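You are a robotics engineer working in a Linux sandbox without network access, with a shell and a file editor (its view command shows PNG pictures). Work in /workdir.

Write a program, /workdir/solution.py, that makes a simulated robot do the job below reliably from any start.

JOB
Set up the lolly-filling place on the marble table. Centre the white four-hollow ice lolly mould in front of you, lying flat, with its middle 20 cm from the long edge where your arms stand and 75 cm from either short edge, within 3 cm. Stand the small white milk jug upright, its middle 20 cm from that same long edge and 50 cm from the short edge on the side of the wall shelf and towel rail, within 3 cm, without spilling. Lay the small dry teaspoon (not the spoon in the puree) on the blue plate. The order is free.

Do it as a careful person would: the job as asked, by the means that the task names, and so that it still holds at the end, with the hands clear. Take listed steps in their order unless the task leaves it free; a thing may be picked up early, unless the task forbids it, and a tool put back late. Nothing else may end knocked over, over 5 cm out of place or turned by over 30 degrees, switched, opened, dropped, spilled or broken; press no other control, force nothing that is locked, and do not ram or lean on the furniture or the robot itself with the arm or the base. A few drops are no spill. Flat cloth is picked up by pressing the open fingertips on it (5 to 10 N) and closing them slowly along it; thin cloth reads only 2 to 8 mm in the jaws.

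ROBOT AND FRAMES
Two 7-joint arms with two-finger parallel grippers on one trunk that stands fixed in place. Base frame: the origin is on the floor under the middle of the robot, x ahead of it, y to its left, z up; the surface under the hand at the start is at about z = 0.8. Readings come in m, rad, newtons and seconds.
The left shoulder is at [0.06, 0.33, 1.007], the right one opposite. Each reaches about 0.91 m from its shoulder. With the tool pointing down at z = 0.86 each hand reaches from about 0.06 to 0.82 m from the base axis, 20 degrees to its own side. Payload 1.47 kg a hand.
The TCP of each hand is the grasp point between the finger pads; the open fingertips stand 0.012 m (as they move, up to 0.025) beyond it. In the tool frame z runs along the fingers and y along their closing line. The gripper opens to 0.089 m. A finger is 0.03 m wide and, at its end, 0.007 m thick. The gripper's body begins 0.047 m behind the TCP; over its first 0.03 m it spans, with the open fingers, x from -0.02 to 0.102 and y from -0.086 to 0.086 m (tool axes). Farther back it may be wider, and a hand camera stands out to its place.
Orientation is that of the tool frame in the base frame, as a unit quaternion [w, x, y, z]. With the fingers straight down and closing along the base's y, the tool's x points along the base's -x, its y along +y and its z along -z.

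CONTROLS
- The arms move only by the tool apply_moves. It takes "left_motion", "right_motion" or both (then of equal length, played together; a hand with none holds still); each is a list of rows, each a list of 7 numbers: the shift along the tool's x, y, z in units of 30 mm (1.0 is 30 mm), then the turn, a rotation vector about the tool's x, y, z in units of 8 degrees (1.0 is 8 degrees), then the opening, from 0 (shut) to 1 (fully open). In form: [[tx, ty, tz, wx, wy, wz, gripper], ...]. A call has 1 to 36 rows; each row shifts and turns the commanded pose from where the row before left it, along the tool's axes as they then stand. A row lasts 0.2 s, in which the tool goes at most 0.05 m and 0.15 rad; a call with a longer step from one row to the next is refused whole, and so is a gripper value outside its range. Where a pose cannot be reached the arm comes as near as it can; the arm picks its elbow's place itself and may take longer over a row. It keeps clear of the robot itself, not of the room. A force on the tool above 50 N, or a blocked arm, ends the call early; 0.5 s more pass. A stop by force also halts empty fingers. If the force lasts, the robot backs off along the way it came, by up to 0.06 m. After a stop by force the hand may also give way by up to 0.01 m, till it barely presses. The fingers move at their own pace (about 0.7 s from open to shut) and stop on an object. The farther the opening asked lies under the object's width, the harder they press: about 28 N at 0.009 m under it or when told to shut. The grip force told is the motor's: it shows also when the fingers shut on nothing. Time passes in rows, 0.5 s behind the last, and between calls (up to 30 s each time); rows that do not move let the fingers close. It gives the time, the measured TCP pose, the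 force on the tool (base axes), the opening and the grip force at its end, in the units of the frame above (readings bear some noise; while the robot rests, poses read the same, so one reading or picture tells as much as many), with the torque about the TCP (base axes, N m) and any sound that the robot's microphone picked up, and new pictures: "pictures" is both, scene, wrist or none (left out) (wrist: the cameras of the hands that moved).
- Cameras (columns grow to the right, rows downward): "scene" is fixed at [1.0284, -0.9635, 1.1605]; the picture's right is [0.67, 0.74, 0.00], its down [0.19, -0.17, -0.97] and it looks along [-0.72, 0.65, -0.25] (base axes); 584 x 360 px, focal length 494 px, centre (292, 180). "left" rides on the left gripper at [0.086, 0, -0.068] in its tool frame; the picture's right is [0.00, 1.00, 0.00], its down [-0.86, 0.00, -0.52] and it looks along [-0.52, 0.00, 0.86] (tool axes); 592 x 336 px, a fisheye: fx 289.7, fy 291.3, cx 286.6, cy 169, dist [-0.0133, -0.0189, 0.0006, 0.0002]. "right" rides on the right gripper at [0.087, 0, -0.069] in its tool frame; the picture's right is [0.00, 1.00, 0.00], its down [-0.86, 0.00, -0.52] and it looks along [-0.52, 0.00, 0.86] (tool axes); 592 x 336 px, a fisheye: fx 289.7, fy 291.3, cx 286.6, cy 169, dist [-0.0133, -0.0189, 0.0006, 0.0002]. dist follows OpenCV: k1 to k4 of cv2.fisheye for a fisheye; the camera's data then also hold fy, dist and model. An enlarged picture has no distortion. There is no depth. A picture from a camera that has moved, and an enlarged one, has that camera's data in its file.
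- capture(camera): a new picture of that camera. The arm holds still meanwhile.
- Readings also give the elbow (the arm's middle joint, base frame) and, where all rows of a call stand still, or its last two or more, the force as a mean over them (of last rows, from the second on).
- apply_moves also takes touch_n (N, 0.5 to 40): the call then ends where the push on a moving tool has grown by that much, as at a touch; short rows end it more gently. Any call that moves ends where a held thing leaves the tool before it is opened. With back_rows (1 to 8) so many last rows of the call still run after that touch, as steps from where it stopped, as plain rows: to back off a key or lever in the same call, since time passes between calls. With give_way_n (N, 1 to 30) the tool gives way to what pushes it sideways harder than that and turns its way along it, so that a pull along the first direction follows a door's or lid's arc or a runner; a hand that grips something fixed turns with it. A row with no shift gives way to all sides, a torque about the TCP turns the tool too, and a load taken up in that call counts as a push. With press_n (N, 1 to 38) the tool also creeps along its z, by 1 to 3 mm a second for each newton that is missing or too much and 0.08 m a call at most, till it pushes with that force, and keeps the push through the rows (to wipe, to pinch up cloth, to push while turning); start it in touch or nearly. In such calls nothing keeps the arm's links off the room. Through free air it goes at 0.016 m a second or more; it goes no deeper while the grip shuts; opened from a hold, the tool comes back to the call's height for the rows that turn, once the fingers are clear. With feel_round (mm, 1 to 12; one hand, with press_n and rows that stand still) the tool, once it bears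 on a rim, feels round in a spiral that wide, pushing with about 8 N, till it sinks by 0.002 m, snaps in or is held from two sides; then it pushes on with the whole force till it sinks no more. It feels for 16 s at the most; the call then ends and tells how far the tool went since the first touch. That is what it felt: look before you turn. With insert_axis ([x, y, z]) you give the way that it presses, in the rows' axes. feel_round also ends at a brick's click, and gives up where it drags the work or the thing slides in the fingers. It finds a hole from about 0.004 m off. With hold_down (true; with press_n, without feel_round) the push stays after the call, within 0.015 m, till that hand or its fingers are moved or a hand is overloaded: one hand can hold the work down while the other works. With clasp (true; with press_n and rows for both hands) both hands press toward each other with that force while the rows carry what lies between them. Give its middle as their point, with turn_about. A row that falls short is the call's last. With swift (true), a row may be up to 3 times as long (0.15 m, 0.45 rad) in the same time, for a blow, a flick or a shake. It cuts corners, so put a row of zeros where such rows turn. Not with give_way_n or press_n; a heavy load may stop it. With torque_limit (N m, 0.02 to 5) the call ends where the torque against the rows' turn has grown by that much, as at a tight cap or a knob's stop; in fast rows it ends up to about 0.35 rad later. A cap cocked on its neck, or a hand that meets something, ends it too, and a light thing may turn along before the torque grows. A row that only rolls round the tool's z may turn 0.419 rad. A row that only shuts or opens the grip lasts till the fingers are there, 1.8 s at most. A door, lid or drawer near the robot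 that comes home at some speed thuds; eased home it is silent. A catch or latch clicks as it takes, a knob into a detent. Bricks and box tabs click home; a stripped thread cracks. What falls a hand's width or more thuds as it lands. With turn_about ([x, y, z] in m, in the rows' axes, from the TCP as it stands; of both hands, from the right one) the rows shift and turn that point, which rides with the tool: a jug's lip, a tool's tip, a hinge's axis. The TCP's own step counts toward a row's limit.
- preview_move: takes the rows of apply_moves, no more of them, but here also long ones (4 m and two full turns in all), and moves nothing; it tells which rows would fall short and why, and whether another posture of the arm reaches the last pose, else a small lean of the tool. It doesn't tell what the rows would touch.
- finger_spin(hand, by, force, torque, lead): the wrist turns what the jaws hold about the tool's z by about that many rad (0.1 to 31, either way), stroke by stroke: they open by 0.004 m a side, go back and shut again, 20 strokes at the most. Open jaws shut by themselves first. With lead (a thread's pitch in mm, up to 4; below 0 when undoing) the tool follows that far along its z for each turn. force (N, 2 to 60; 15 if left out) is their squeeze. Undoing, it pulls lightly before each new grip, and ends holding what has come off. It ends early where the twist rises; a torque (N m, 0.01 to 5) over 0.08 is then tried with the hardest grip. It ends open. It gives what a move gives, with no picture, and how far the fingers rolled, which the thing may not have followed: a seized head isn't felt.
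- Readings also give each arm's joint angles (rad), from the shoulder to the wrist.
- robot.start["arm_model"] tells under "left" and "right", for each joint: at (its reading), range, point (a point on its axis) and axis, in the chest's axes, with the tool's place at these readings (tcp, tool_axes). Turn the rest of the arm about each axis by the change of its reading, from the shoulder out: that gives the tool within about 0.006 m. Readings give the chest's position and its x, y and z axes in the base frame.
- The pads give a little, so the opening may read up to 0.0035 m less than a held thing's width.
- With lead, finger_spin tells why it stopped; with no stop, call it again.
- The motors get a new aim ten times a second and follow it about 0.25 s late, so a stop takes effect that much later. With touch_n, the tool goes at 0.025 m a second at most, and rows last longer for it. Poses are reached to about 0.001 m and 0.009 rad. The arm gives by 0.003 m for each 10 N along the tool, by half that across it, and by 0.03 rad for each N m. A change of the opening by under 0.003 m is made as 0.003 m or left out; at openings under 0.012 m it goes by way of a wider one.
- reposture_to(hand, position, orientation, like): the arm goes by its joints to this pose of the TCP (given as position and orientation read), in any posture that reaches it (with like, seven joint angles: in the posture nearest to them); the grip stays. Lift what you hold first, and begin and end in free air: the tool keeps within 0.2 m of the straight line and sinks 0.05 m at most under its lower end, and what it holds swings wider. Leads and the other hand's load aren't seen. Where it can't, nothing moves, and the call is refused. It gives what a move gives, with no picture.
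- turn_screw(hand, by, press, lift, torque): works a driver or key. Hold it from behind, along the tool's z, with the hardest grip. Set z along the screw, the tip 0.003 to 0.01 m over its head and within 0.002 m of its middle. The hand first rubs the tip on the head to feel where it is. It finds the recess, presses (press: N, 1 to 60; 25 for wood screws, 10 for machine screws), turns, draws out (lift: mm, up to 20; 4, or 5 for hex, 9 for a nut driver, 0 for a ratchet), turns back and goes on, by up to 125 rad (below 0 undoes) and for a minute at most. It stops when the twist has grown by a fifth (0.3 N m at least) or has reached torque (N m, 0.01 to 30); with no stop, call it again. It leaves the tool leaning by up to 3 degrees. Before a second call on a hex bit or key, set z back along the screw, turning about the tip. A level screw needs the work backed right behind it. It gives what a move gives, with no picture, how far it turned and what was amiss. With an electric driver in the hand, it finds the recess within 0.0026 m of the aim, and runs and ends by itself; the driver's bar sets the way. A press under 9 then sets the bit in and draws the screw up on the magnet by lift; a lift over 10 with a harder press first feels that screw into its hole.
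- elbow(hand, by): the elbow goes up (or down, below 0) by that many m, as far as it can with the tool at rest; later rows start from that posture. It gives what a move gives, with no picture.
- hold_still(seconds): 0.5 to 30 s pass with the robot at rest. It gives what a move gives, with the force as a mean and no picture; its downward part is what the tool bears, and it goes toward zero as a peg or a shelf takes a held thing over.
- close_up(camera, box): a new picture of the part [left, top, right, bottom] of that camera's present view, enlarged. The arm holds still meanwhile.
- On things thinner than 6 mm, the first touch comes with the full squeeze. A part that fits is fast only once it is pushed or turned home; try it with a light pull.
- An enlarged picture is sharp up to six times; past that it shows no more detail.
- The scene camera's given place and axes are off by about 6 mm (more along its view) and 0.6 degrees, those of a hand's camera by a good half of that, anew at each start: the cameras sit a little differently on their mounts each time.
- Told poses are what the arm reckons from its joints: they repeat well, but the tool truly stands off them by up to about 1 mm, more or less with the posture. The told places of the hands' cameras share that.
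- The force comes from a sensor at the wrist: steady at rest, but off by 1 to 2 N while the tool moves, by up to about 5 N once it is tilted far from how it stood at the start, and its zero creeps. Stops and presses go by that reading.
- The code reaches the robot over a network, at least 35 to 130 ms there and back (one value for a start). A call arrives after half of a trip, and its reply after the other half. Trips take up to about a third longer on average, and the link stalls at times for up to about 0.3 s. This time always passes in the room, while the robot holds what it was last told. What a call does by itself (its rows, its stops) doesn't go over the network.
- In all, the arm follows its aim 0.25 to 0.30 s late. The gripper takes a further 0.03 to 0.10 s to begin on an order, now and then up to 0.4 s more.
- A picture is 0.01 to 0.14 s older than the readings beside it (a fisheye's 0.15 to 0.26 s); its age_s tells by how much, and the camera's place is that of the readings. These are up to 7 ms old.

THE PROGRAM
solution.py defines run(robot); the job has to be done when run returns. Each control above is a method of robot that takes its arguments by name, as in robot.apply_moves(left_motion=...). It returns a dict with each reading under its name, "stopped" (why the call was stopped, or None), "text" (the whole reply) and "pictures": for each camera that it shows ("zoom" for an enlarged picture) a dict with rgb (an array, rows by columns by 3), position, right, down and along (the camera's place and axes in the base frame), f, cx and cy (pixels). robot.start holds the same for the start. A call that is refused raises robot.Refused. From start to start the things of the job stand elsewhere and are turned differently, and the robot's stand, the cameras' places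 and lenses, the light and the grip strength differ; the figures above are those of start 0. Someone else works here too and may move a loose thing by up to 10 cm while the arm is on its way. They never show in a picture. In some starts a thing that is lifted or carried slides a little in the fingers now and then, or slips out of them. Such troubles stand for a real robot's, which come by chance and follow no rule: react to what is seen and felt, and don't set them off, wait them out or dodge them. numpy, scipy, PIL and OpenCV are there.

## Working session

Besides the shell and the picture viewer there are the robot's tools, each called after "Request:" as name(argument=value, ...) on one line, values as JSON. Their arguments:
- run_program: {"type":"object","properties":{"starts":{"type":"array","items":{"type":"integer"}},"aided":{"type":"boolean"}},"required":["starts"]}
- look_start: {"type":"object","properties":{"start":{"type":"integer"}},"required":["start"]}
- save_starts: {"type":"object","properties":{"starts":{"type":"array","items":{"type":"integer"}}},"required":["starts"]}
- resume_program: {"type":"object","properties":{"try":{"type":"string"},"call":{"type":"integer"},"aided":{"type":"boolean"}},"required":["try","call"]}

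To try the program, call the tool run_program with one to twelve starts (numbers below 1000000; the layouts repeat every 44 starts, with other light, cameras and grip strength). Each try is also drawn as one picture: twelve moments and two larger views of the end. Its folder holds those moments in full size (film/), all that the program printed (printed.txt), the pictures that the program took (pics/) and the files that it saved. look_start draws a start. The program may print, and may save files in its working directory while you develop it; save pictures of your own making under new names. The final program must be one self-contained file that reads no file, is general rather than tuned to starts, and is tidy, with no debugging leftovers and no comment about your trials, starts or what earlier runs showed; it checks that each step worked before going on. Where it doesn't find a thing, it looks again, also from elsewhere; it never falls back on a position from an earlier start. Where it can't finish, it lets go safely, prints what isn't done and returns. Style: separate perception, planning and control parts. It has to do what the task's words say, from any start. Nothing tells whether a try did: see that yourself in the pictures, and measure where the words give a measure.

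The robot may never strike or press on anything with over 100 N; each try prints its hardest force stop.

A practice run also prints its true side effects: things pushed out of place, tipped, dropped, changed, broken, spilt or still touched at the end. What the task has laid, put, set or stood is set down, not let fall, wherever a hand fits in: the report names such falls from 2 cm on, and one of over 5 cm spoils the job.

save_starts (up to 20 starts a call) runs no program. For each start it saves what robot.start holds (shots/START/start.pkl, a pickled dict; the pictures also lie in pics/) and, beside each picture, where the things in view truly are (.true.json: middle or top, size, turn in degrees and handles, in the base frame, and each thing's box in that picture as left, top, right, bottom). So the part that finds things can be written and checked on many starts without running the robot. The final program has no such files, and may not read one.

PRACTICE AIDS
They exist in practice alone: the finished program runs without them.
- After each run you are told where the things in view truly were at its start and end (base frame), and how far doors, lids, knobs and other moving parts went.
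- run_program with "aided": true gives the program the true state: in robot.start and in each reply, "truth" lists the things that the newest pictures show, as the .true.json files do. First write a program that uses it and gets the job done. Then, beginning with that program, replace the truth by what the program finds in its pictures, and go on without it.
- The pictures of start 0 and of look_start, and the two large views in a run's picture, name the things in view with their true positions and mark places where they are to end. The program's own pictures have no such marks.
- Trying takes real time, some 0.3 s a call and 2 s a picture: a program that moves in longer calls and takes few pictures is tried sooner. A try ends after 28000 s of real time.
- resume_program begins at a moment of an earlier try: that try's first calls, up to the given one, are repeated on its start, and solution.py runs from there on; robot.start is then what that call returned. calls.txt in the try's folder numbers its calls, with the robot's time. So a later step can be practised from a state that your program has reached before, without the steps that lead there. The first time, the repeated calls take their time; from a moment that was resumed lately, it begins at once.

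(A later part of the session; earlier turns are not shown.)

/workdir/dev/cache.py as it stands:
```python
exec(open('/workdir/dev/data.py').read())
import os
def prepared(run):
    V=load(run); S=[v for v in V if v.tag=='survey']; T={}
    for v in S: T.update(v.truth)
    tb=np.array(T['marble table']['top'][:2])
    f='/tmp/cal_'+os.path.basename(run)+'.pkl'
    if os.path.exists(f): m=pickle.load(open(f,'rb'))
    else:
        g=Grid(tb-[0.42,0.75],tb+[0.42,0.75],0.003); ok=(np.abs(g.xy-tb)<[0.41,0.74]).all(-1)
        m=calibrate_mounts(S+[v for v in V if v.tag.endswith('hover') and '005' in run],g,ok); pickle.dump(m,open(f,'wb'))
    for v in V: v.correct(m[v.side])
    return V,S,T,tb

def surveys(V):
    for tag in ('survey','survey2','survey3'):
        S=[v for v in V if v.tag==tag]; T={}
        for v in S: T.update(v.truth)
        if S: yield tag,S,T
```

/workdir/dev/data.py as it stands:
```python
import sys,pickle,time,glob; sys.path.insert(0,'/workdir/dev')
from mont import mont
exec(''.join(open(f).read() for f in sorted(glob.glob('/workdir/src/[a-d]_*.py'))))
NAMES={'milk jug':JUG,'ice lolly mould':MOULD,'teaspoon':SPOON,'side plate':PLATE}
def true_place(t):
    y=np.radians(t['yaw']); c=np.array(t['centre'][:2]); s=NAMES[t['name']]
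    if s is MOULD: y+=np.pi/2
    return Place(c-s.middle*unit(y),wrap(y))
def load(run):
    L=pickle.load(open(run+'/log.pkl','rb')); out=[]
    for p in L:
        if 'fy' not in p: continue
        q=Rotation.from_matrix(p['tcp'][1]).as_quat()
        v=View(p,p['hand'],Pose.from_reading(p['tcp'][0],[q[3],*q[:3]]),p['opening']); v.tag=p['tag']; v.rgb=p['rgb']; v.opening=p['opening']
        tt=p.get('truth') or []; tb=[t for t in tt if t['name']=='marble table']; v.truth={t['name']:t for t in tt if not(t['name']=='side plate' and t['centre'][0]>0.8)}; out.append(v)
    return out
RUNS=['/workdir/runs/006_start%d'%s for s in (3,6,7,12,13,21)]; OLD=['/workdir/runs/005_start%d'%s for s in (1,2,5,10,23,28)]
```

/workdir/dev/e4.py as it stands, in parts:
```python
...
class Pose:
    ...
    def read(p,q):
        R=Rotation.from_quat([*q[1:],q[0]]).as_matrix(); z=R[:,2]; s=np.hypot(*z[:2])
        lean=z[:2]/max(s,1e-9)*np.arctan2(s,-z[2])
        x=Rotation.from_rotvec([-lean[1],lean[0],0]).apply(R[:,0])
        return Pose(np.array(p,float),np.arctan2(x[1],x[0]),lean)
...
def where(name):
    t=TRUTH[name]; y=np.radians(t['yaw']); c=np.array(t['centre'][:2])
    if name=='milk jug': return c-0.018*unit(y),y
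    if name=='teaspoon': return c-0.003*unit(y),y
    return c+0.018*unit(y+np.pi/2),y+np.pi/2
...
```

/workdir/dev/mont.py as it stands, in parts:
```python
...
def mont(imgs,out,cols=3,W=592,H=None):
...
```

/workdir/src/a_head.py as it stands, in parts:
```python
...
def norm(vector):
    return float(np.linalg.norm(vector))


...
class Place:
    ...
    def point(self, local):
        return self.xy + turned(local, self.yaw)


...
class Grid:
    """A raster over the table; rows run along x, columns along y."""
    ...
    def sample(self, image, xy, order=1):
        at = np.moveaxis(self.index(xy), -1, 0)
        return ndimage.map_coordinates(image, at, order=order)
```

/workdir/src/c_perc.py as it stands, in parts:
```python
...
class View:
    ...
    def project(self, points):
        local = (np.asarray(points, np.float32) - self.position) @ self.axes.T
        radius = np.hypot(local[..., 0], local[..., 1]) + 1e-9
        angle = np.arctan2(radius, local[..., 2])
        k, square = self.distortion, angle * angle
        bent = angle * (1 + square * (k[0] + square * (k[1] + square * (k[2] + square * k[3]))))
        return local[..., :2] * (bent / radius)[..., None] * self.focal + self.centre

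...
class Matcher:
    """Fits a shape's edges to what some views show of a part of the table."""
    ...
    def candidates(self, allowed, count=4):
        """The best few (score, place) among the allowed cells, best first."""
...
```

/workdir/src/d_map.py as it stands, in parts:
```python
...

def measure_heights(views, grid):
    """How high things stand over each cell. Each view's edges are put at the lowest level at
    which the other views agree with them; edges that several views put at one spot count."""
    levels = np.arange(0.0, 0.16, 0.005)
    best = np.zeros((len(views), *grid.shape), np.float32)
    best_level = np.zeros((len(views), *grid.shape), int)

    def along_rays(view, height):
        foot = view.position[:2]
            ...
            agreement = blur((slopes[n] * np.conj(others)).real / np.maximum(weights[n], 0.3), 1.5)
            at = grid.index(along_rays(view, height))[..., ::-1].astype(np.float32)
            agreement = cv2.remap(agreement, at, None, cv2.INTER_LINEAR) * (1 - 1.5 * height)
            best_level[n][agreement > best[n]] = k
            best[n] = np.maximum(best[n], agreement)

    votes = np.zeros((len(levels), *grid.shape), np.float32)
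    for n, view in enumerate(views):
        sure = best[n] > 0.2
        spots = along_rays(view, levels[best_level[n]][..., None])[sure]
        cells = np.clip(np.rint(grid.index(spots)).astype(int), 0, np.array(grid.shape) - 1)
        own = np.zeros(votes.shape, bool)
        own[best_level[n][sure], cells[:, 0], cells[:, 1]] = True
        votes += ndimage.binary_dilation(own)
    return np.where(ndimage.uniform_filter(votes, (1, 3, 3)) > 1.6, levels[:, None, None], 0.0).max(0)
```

```bash
cd /workdir; python3 - <<'E'
p='src/d_map.py'; s=open(p).read()
s=s.replace('def measure_heights(views, grid):','def measure_heights(views, grid, on_table):').replace('sure = best[n] > 0.2','sure = (best[n] > 0.2) & on_table')
s=s.replace('''    return np.where(ndimage.uniform_filter(votes, (1, 3, 3)) > 1.6, levels[:, None, None], 0.0).max(0)
''','''    solid = ndimage.uniform_filter(votes, (1, 3, 3)) > 1.6
    return ndimage.median_filter(np.where(solid, levels[:, None, None] - levels[1], 0.0).max(0).clip(0), 3)
''')
open(p,'w').write(s)
E
cat > dev/t6.py <<'E'
exec(open('/workdir/dev/cache.py').read())
np.set_printoptions(suppress=True)
ims=[]
for run in RUNS:
  V,S,T,tb=prepared(run)
  for tag,S,T in surveys(V):
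    if tag=='survey2': continue
    g=Grid(tb-[0.46,0.79],tb+[0.42,0.79],0.004)
    H=measure_heights(S,g,(np.abs(g.xy-tb)<[0.40,0.73]).all(-1))
    c=cv2.applyColorMap((H/0.12*255).clip(0,255).astype(np.uint8),cv2.COLORMAP_JET)[...,::-1]
    ims+=[(c*(H>0)[...,None].astype(np.uint8))[::-1,::-1]]
    g2=Grid(tb-[0.55,0.85],tb+[0.5,0.85],0.0025); ok=(np.abs(g2.xy-tb)<[0.39,0.72]).all(-1)&(g2.xy[...,0]<0.93)
    o=run[-2:]+tag[-1]
    for n,s in NAMES.items():
        C=Matcher(s,S,g2).candidates(ok); tp=true_place(T[n])
        good=[c for c in C if norm(c[1].xy-tp.xy)<0.012]; bad=[c for c in C if norm(c[1].xy-tp.xy)>=0.012]
        hh=lambda c: np.percentile(g.sample(H,c[1].point(s.footprint)),80)
        o+=f" | {s.name[:3]} "+(f"{good[0][0]:.2f} h{hh(good[0]):.3f}" if good else 'MISS')+(f" vs {bad[0][0]:.2f} h{hh(bad[0]):.3f} {np.round(bad[0][1].xy-tb,2)}" if bad else '')
    print(o,flush=True)
mont(ims,'v.png',3,530)
E
python3 dev/t6.py
```

```text
t3y | jug 0.63 h0.096 vs 0.29 h0.021 [0.33 0.49] | mou 0.62 h0.025 vs 0.45 h0.025 [-0.03 -0.13] | tea 0.66 h0.015 vs 0.48 h0.005 [ 0.03 -0.6 ] | pla 0.94 h0.007 vs 0.65 h0.020 [0.29 0.4 ]
t33 | jug 0.63 h0.097 vs 0.29 h0.020 [0.33 0.49] | mou 0.60 h0.025 vs 0.49 h0.025 [-0.3  -0.07] | tea 0.66 h0.025 vs 0.49 h0.005 [ 0.03 -0.6 ] | pla 0.94 h0.015 vs 0.68 h0.020 [0.29 0.4 ]
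t6y | jug 0.66 h0.100 vs 0.34 h0.045 [0.08 0.48] | mou 0.62 h0.025 vs 0.45 h0.025 [-0.03 -0.13] | tea 0.69 h0.010 vs 0.49 h0.005 [ 0.03 -0.6 ] | pla 0.96 h0.015 vs 0.47 h0.015 [-0.24  0.29]
t63 | jug 0.62 h0.100 vs 0.34 h0.045 [0.08 0.48] | mou 0.65 h0.025 vs 0.49 h0.025 [-0.32 -0.15] | tea 0.54 h0.012 vs 0.51 h0.000 [ 0.03 -0.6 ] | pla 0.96 h0.015 vs 0.49 h0.020 [0.27 0.41]
t7y | jug 0.63 h0.100 vs 0.28 h0.011 [0.32 0.47] | mou 0.62 h0.025 vs 0.44 h0.025 [-0.03 -0.13] | tea 0.64 h0.015 vs 0.47 h0.000 [-0.09  0.65] | pla 0.95 h0.011 vs 0.76 h0.019 [0.29 0.4 ]
t73 | jug 0.59 h0.100 vs 0.29 h0.015 [0.3  0.52] | mou 0.69 h0.025 vs 0.48 h0.025 [-0.26 -0.15] | tea 0.64 h0.020 vs 0.47 h0.004 [ 0.03 -0.6 ] | pla 0.95 h0.015 vs 0.80 h0.020 [0.29 0.4 ]
12y | jug 0.55 h0.100 vs 0.32 h0.045 [0.09 0.49] | mou 0.60 h0.025 vs 0.44 h0.025 [-0.03 -0.13] | tea 0.53 h0.015 vs 0.47 h0.020 [-0.09  0.65] | pla 0.88 h0.004 vs 0.69 h0.020 [0.29 0.4 ]
123 | jug 0.48 h0.099 vs 0.32 h0.045 [0.09 0.48] | mou 0.62 h0.025 vs 0.45 h0.025 [-0.3  -0.11] | tea 0.45 h0.015 vs 0.46 h0.016 [-0.09  0.65] | pla 0.89 h0.004 vs 0.71 h0.020 [0.29 0.4 ]
13y | jug 0.63 h0.100 vs 0.30 h0.009 [ 0.33 -0.33] | mou 0.61 h0.025 vs 0.46 h0.025 [-0.03 -0.12] | tea 0.66 h0.010 vs 0.42 h0.025 [-0.09  0.65] | pla 0.93 h0.007 vs 0.62 h0.020 [0.29 0.4 ]
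133 | jug 0.51 h0.100 vs 0.29 h0.045 [0.09 0.5 ] | mou 0.63 h0.025 vs 0.46 h0.025 [-0.1   0.04] | tea 0.52 h0.028 vs 0.44 h0.005 [ 0.03 -0.6 ] | pla 0.92 h0.010 vs 0.65 h0.018 [0.29 0.4 ]
21y | jug 0.59 h0.100 vs 0.35 h0.044 [0.07 0.47] | mou 0.58 h0.025 vs 0.42 h0.025 [-0.03 -0.13] | tea 0.62 h0.015 vs 0.41 h0.005 [ 0.02 -0.6 ] | pla 0.91 h0.015 vs 0.40 h0.000 [-0.04  0.64]
213 | jug 0.59 h0.098 vs 0.35 h0.045 [0.07 0.47] | mou 0.54 h0.025 vs 0.43 h0.025 [-0.13  0.04] | tea MISS vs 0.42 h0.000 [ 0.03 -0.6 ] | pla 0.91 h0.015 vs 0.41 h0.003 [-0.04  0.64]
```

View /workdir/v.png

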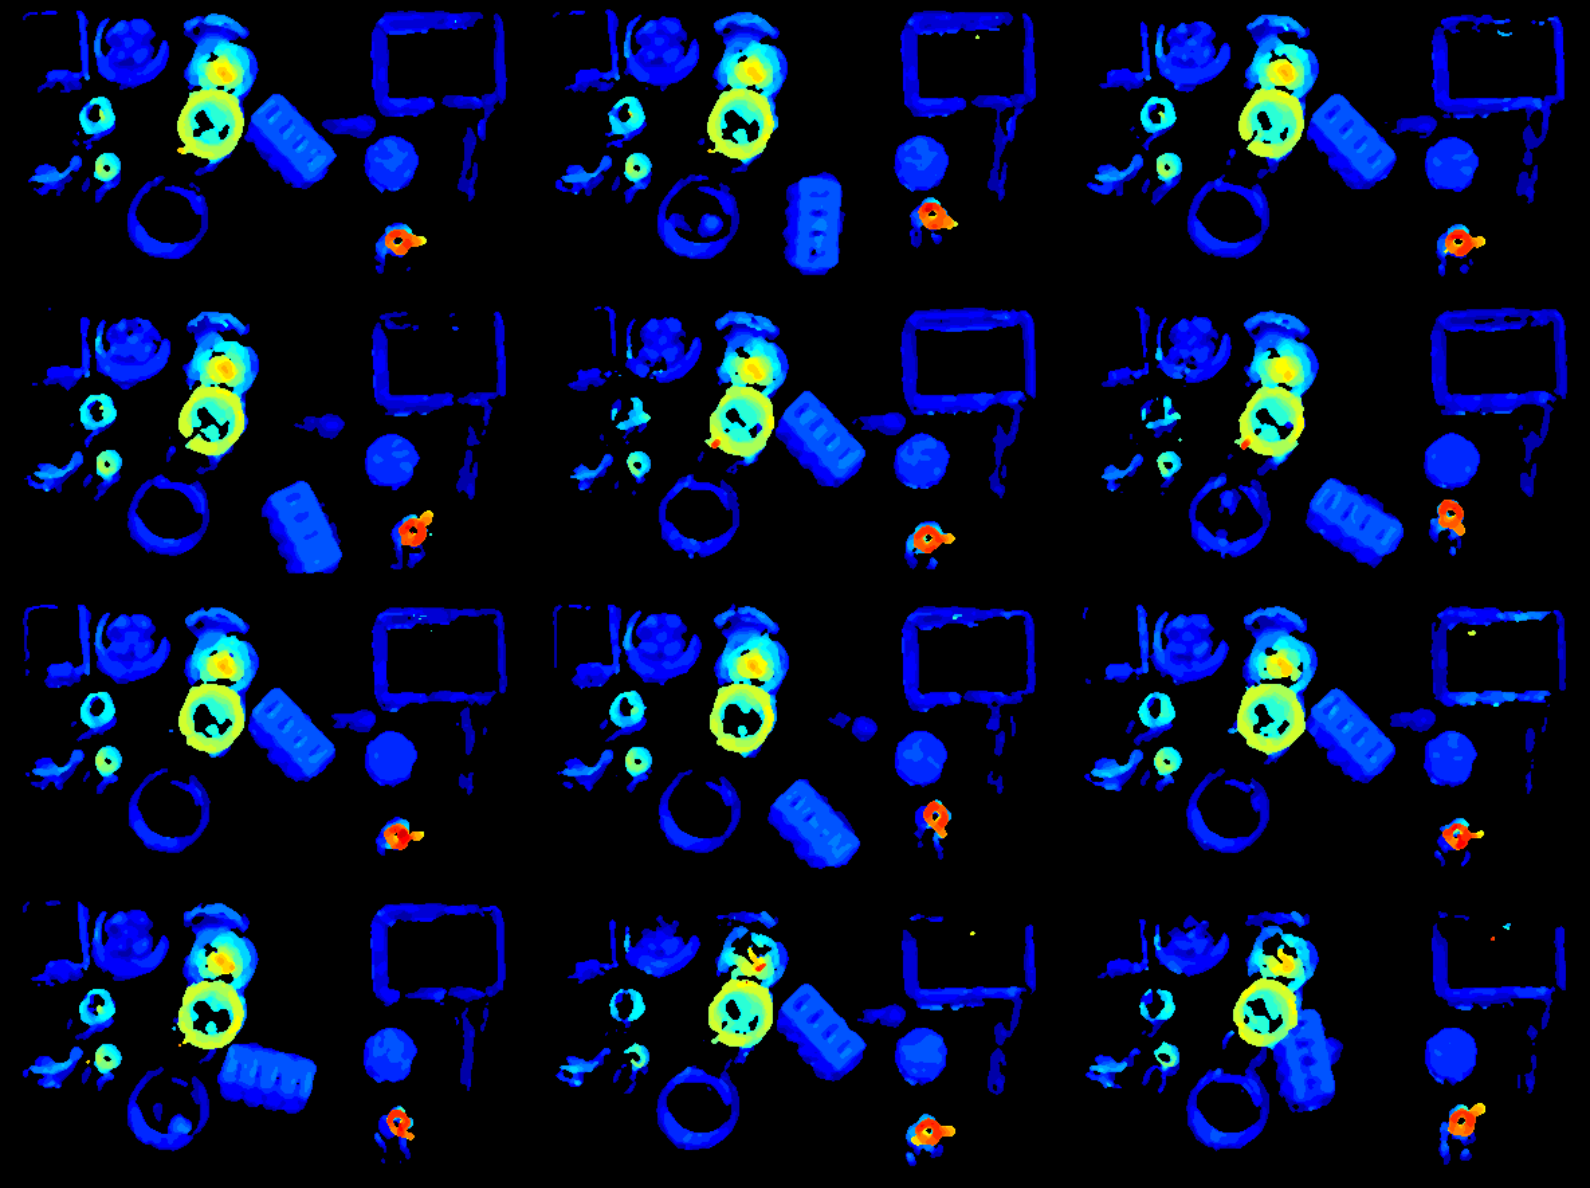

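```bash
cd /workdir; cat > dev/t9.py <<'E'
exec(open('/workdir/dev/cache.py').read())
np.set_printoptions(suppress=True)
def tint(views,pts,h,ch):
    o=[]
    for v in views:
        px=v.project(np.c_[pts,np.full(len(pts),TABLE_Z+h)])[None]
        u=cv2.remap(v.usable,px,None,cv2.INTER_NEAREST)[0]>0
        o+=list(cv2.remap(v.channels[ch],px,None,cv2.INTER_LINEAR)[0][u])
    return np.array(o)
for run in RUNS:
  V,S,T,tb=prepared(run)
  for tag,S,T in surveys(V):
    if tag=='survey2': continue
    g2=Grid(tb-[0.55,0.85],tb+[0.5,0.85],0.0025); ok=(np.abs(g2.xy-tb)<[0.39,0.72]).all(-1)&(g2.xy[...,0]<0.93)
    ref={ch:np.median(tint(S,g2.xy[ok][::50],0,ch)) for ch in ('blue','warm')}
    o=run[-2:]+tag[-1]+str(np.round([np.median(tint([v],g2.xy[ok][::50],0,'warm')) for v in S[::3]],2))
    for n,s in NAMES.items():
        tp=true_place(T[n])
        P=[tp]+([c[1] for c in Matcher(s,S,g2).candidates(ok,5) if norm(c[1].xy-tp.xy)>=0.05] if s is SPOON else [])
        o+=f" | {s.name[:3]} "
        for p in P: o+=' '+str(np.round(p.xy-tb,2))*(p is not tp)+str(np.round([np.mean(tint(S,p.point(s.footprint),min(s.height,0.1)*0.7,ch))-ref[ch] for ch in ('blue','warm')],2))
    print(o,flush=True)
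E
python3 dev/t9.py
```

```text
t3y[-0.03 -0.04  0.04  0.03] | jug  [-0.05  0.05] | mou  [-0.04  0.05] | tea  [-0.03  0.04] [ 0.03 -0.6 ][ 0.04 -0.1 ] [-0.09  0.65][-0.55  0.61] [-0.09 -0.61][-0.29  0.37] [0.32 0.54][-0.02  0.03] | pla  [ 0.21 -0.22]
t33[-0.04 -0.04  0.04  0.02] | jug  [-0.06  0.07] | mou  [-0.05  0.06] | tea  [ 0.05 -0.03] [ 0.03 -0.6 ][ 0.03 -0.08] [-0.09  0.65][-0.57  0.63] [0.33 0.54][-0.03  0.04] [-0.09 -0.61][-0.29  0.37] | pla  [ 0.19 -0.19]
t6y[0.04 0.03 0.01 0.01] | jug  [-0.07  0.09] | mou  [-0.06  0.08] | tea  [-0.05  0.07] [ 0.03 -0.6 ][ 0.03 -0.09] [-0.08  0.65][-0.49  0.53] [-0.09 -0.61][-0.33  0.43] [ 0.1  -0.62][-0.03  0.02] | pla  [ 0.22 -0.23]
t63[ 0.03  0.03  0.01 -0.  ] | jug  [-0.07  0.09] | mou  [-0.07  0.09] | tea  [-0.05  0.06] [ 0.03 -0.6 ][ 0.03 -0.08] [-0.08  0.65][-0.49  0.55] [-0.09 -0.61][-0.33  0.43] [ 0.1  -0.62][-0.03  0.02] | pla  [ 0.22 -0.23]
t7y[-0.06 -0.08 -0.09 -0.11] | jug  [-0.07  0.09] | mou  [-0.06  0.08] | tea  [-0.05  0.07] [-0.09  0.65][-0.49  0.53] [ 0.03 -0.6 ][ 0.03 -0.08] [-0.09 -0.61][-0.33  0.42] [0.32 0.54][-0.04  0.05] | pla  [ 0.21 -0.23]
t73[-0.07 -0.08 -0.11 -0.11] | jug  [-0.08  0.11] | mou  [-0.08  0.1 ] | tea  [ 0.04 -0.02] [ 0.03 -0.6 ][ 0.03 -0.08] [-0.09  0.65][-0.43  0.47] [-0.09 -0.61][-0.33  0.43] [ 0.03 -0.65][ 0.03 -0.06] | pla  [ 0.19 -0.2 ]
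12y[-0.12 -0.14 -0.11 -0.12] | jug  [-0.07  0.08] | mou  [-0.07  0.09] | tea  [-0.04  0.05] [-0.09  0.65][-0.52  0.58] [0.33 0.54][-0.01  0.01] [0.28 0.39][-0.63  0.72] [ 0.02 -0.6 ][ 0.02 -0.08] | pla  [ 0.2 -0.2]
123[-0.13 -0.14 -0.11 -0.13] | jug  [-0.08  0.1 ] | mou  [-0.08  0.1 ] | tea  [-0.05  0.06] [-0.09  0.65][-0.51  0.57] [0.33 0.54][-0.01  0.02] [0.28 0.39][-0.64  0.73] [0.31 0.41][-0.74  0.86] | pla  [ 0.19 -0.19]
13y[-0.01 -0.02  0.23  0.23] | jug  [ 0. -0.] | mou  [-0.01  0.02] | tea  [ 0.01 -0.01] [-0.09  0.65][-0.52  0.59] [ 0.02 -0.6 ][ 0.08 -0.15] [-0.07 -0.61][-0.22  0.29] [-0.09 -0.6 ][-0.23  0.31] | pla  [ 0.2  -0.19]
133[-0.01 -0.02  0.23  0.22] | jug  [0. 0.] | mou  [-0.01  0.02] | tea  [ 0.06 -0.02] [ 0.03 -0.6 ][ 0.1  -0.16] [-0.09  0.65][-0.54  0.62] [-0.09 -0.61][-0.25  0.33] [-0.07 -0.61][-0.22  0.29] | pla  [ 0.19 -0.18]
21y[ 0.04  0.03 -0.03 -0.04] | jug  [-0.08  0.1 ] | mou  [-0.05  0.07] | tea  [-0.04  0.06] [ 0.02 -0.6 ][ 0.03 -0.08] [-0.09 -0.61][-0.31  0.41] [-0.09  0.65][-0.57  0.63] [-0.13  0.66][-0.35  0.41] | pla  [ 0.23 -0.25]
213[ 0.04  0.03 -0.03 -0.05] | jug  [-0.07  0.09] | mou  [-0.06  0.08] | tea  [-0.05  0.06] [ 0.03 -0.6 ][ 0.02 -0.07] [0.19 0.62][-0.1   0.12] [-0.09 -0.61][-0.32  0.41] [0.21 0.63][-0.12  0.16] [-0.09  0.66][-0.55  0.6 ] | pla  [ 0.23 -0.25]
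```

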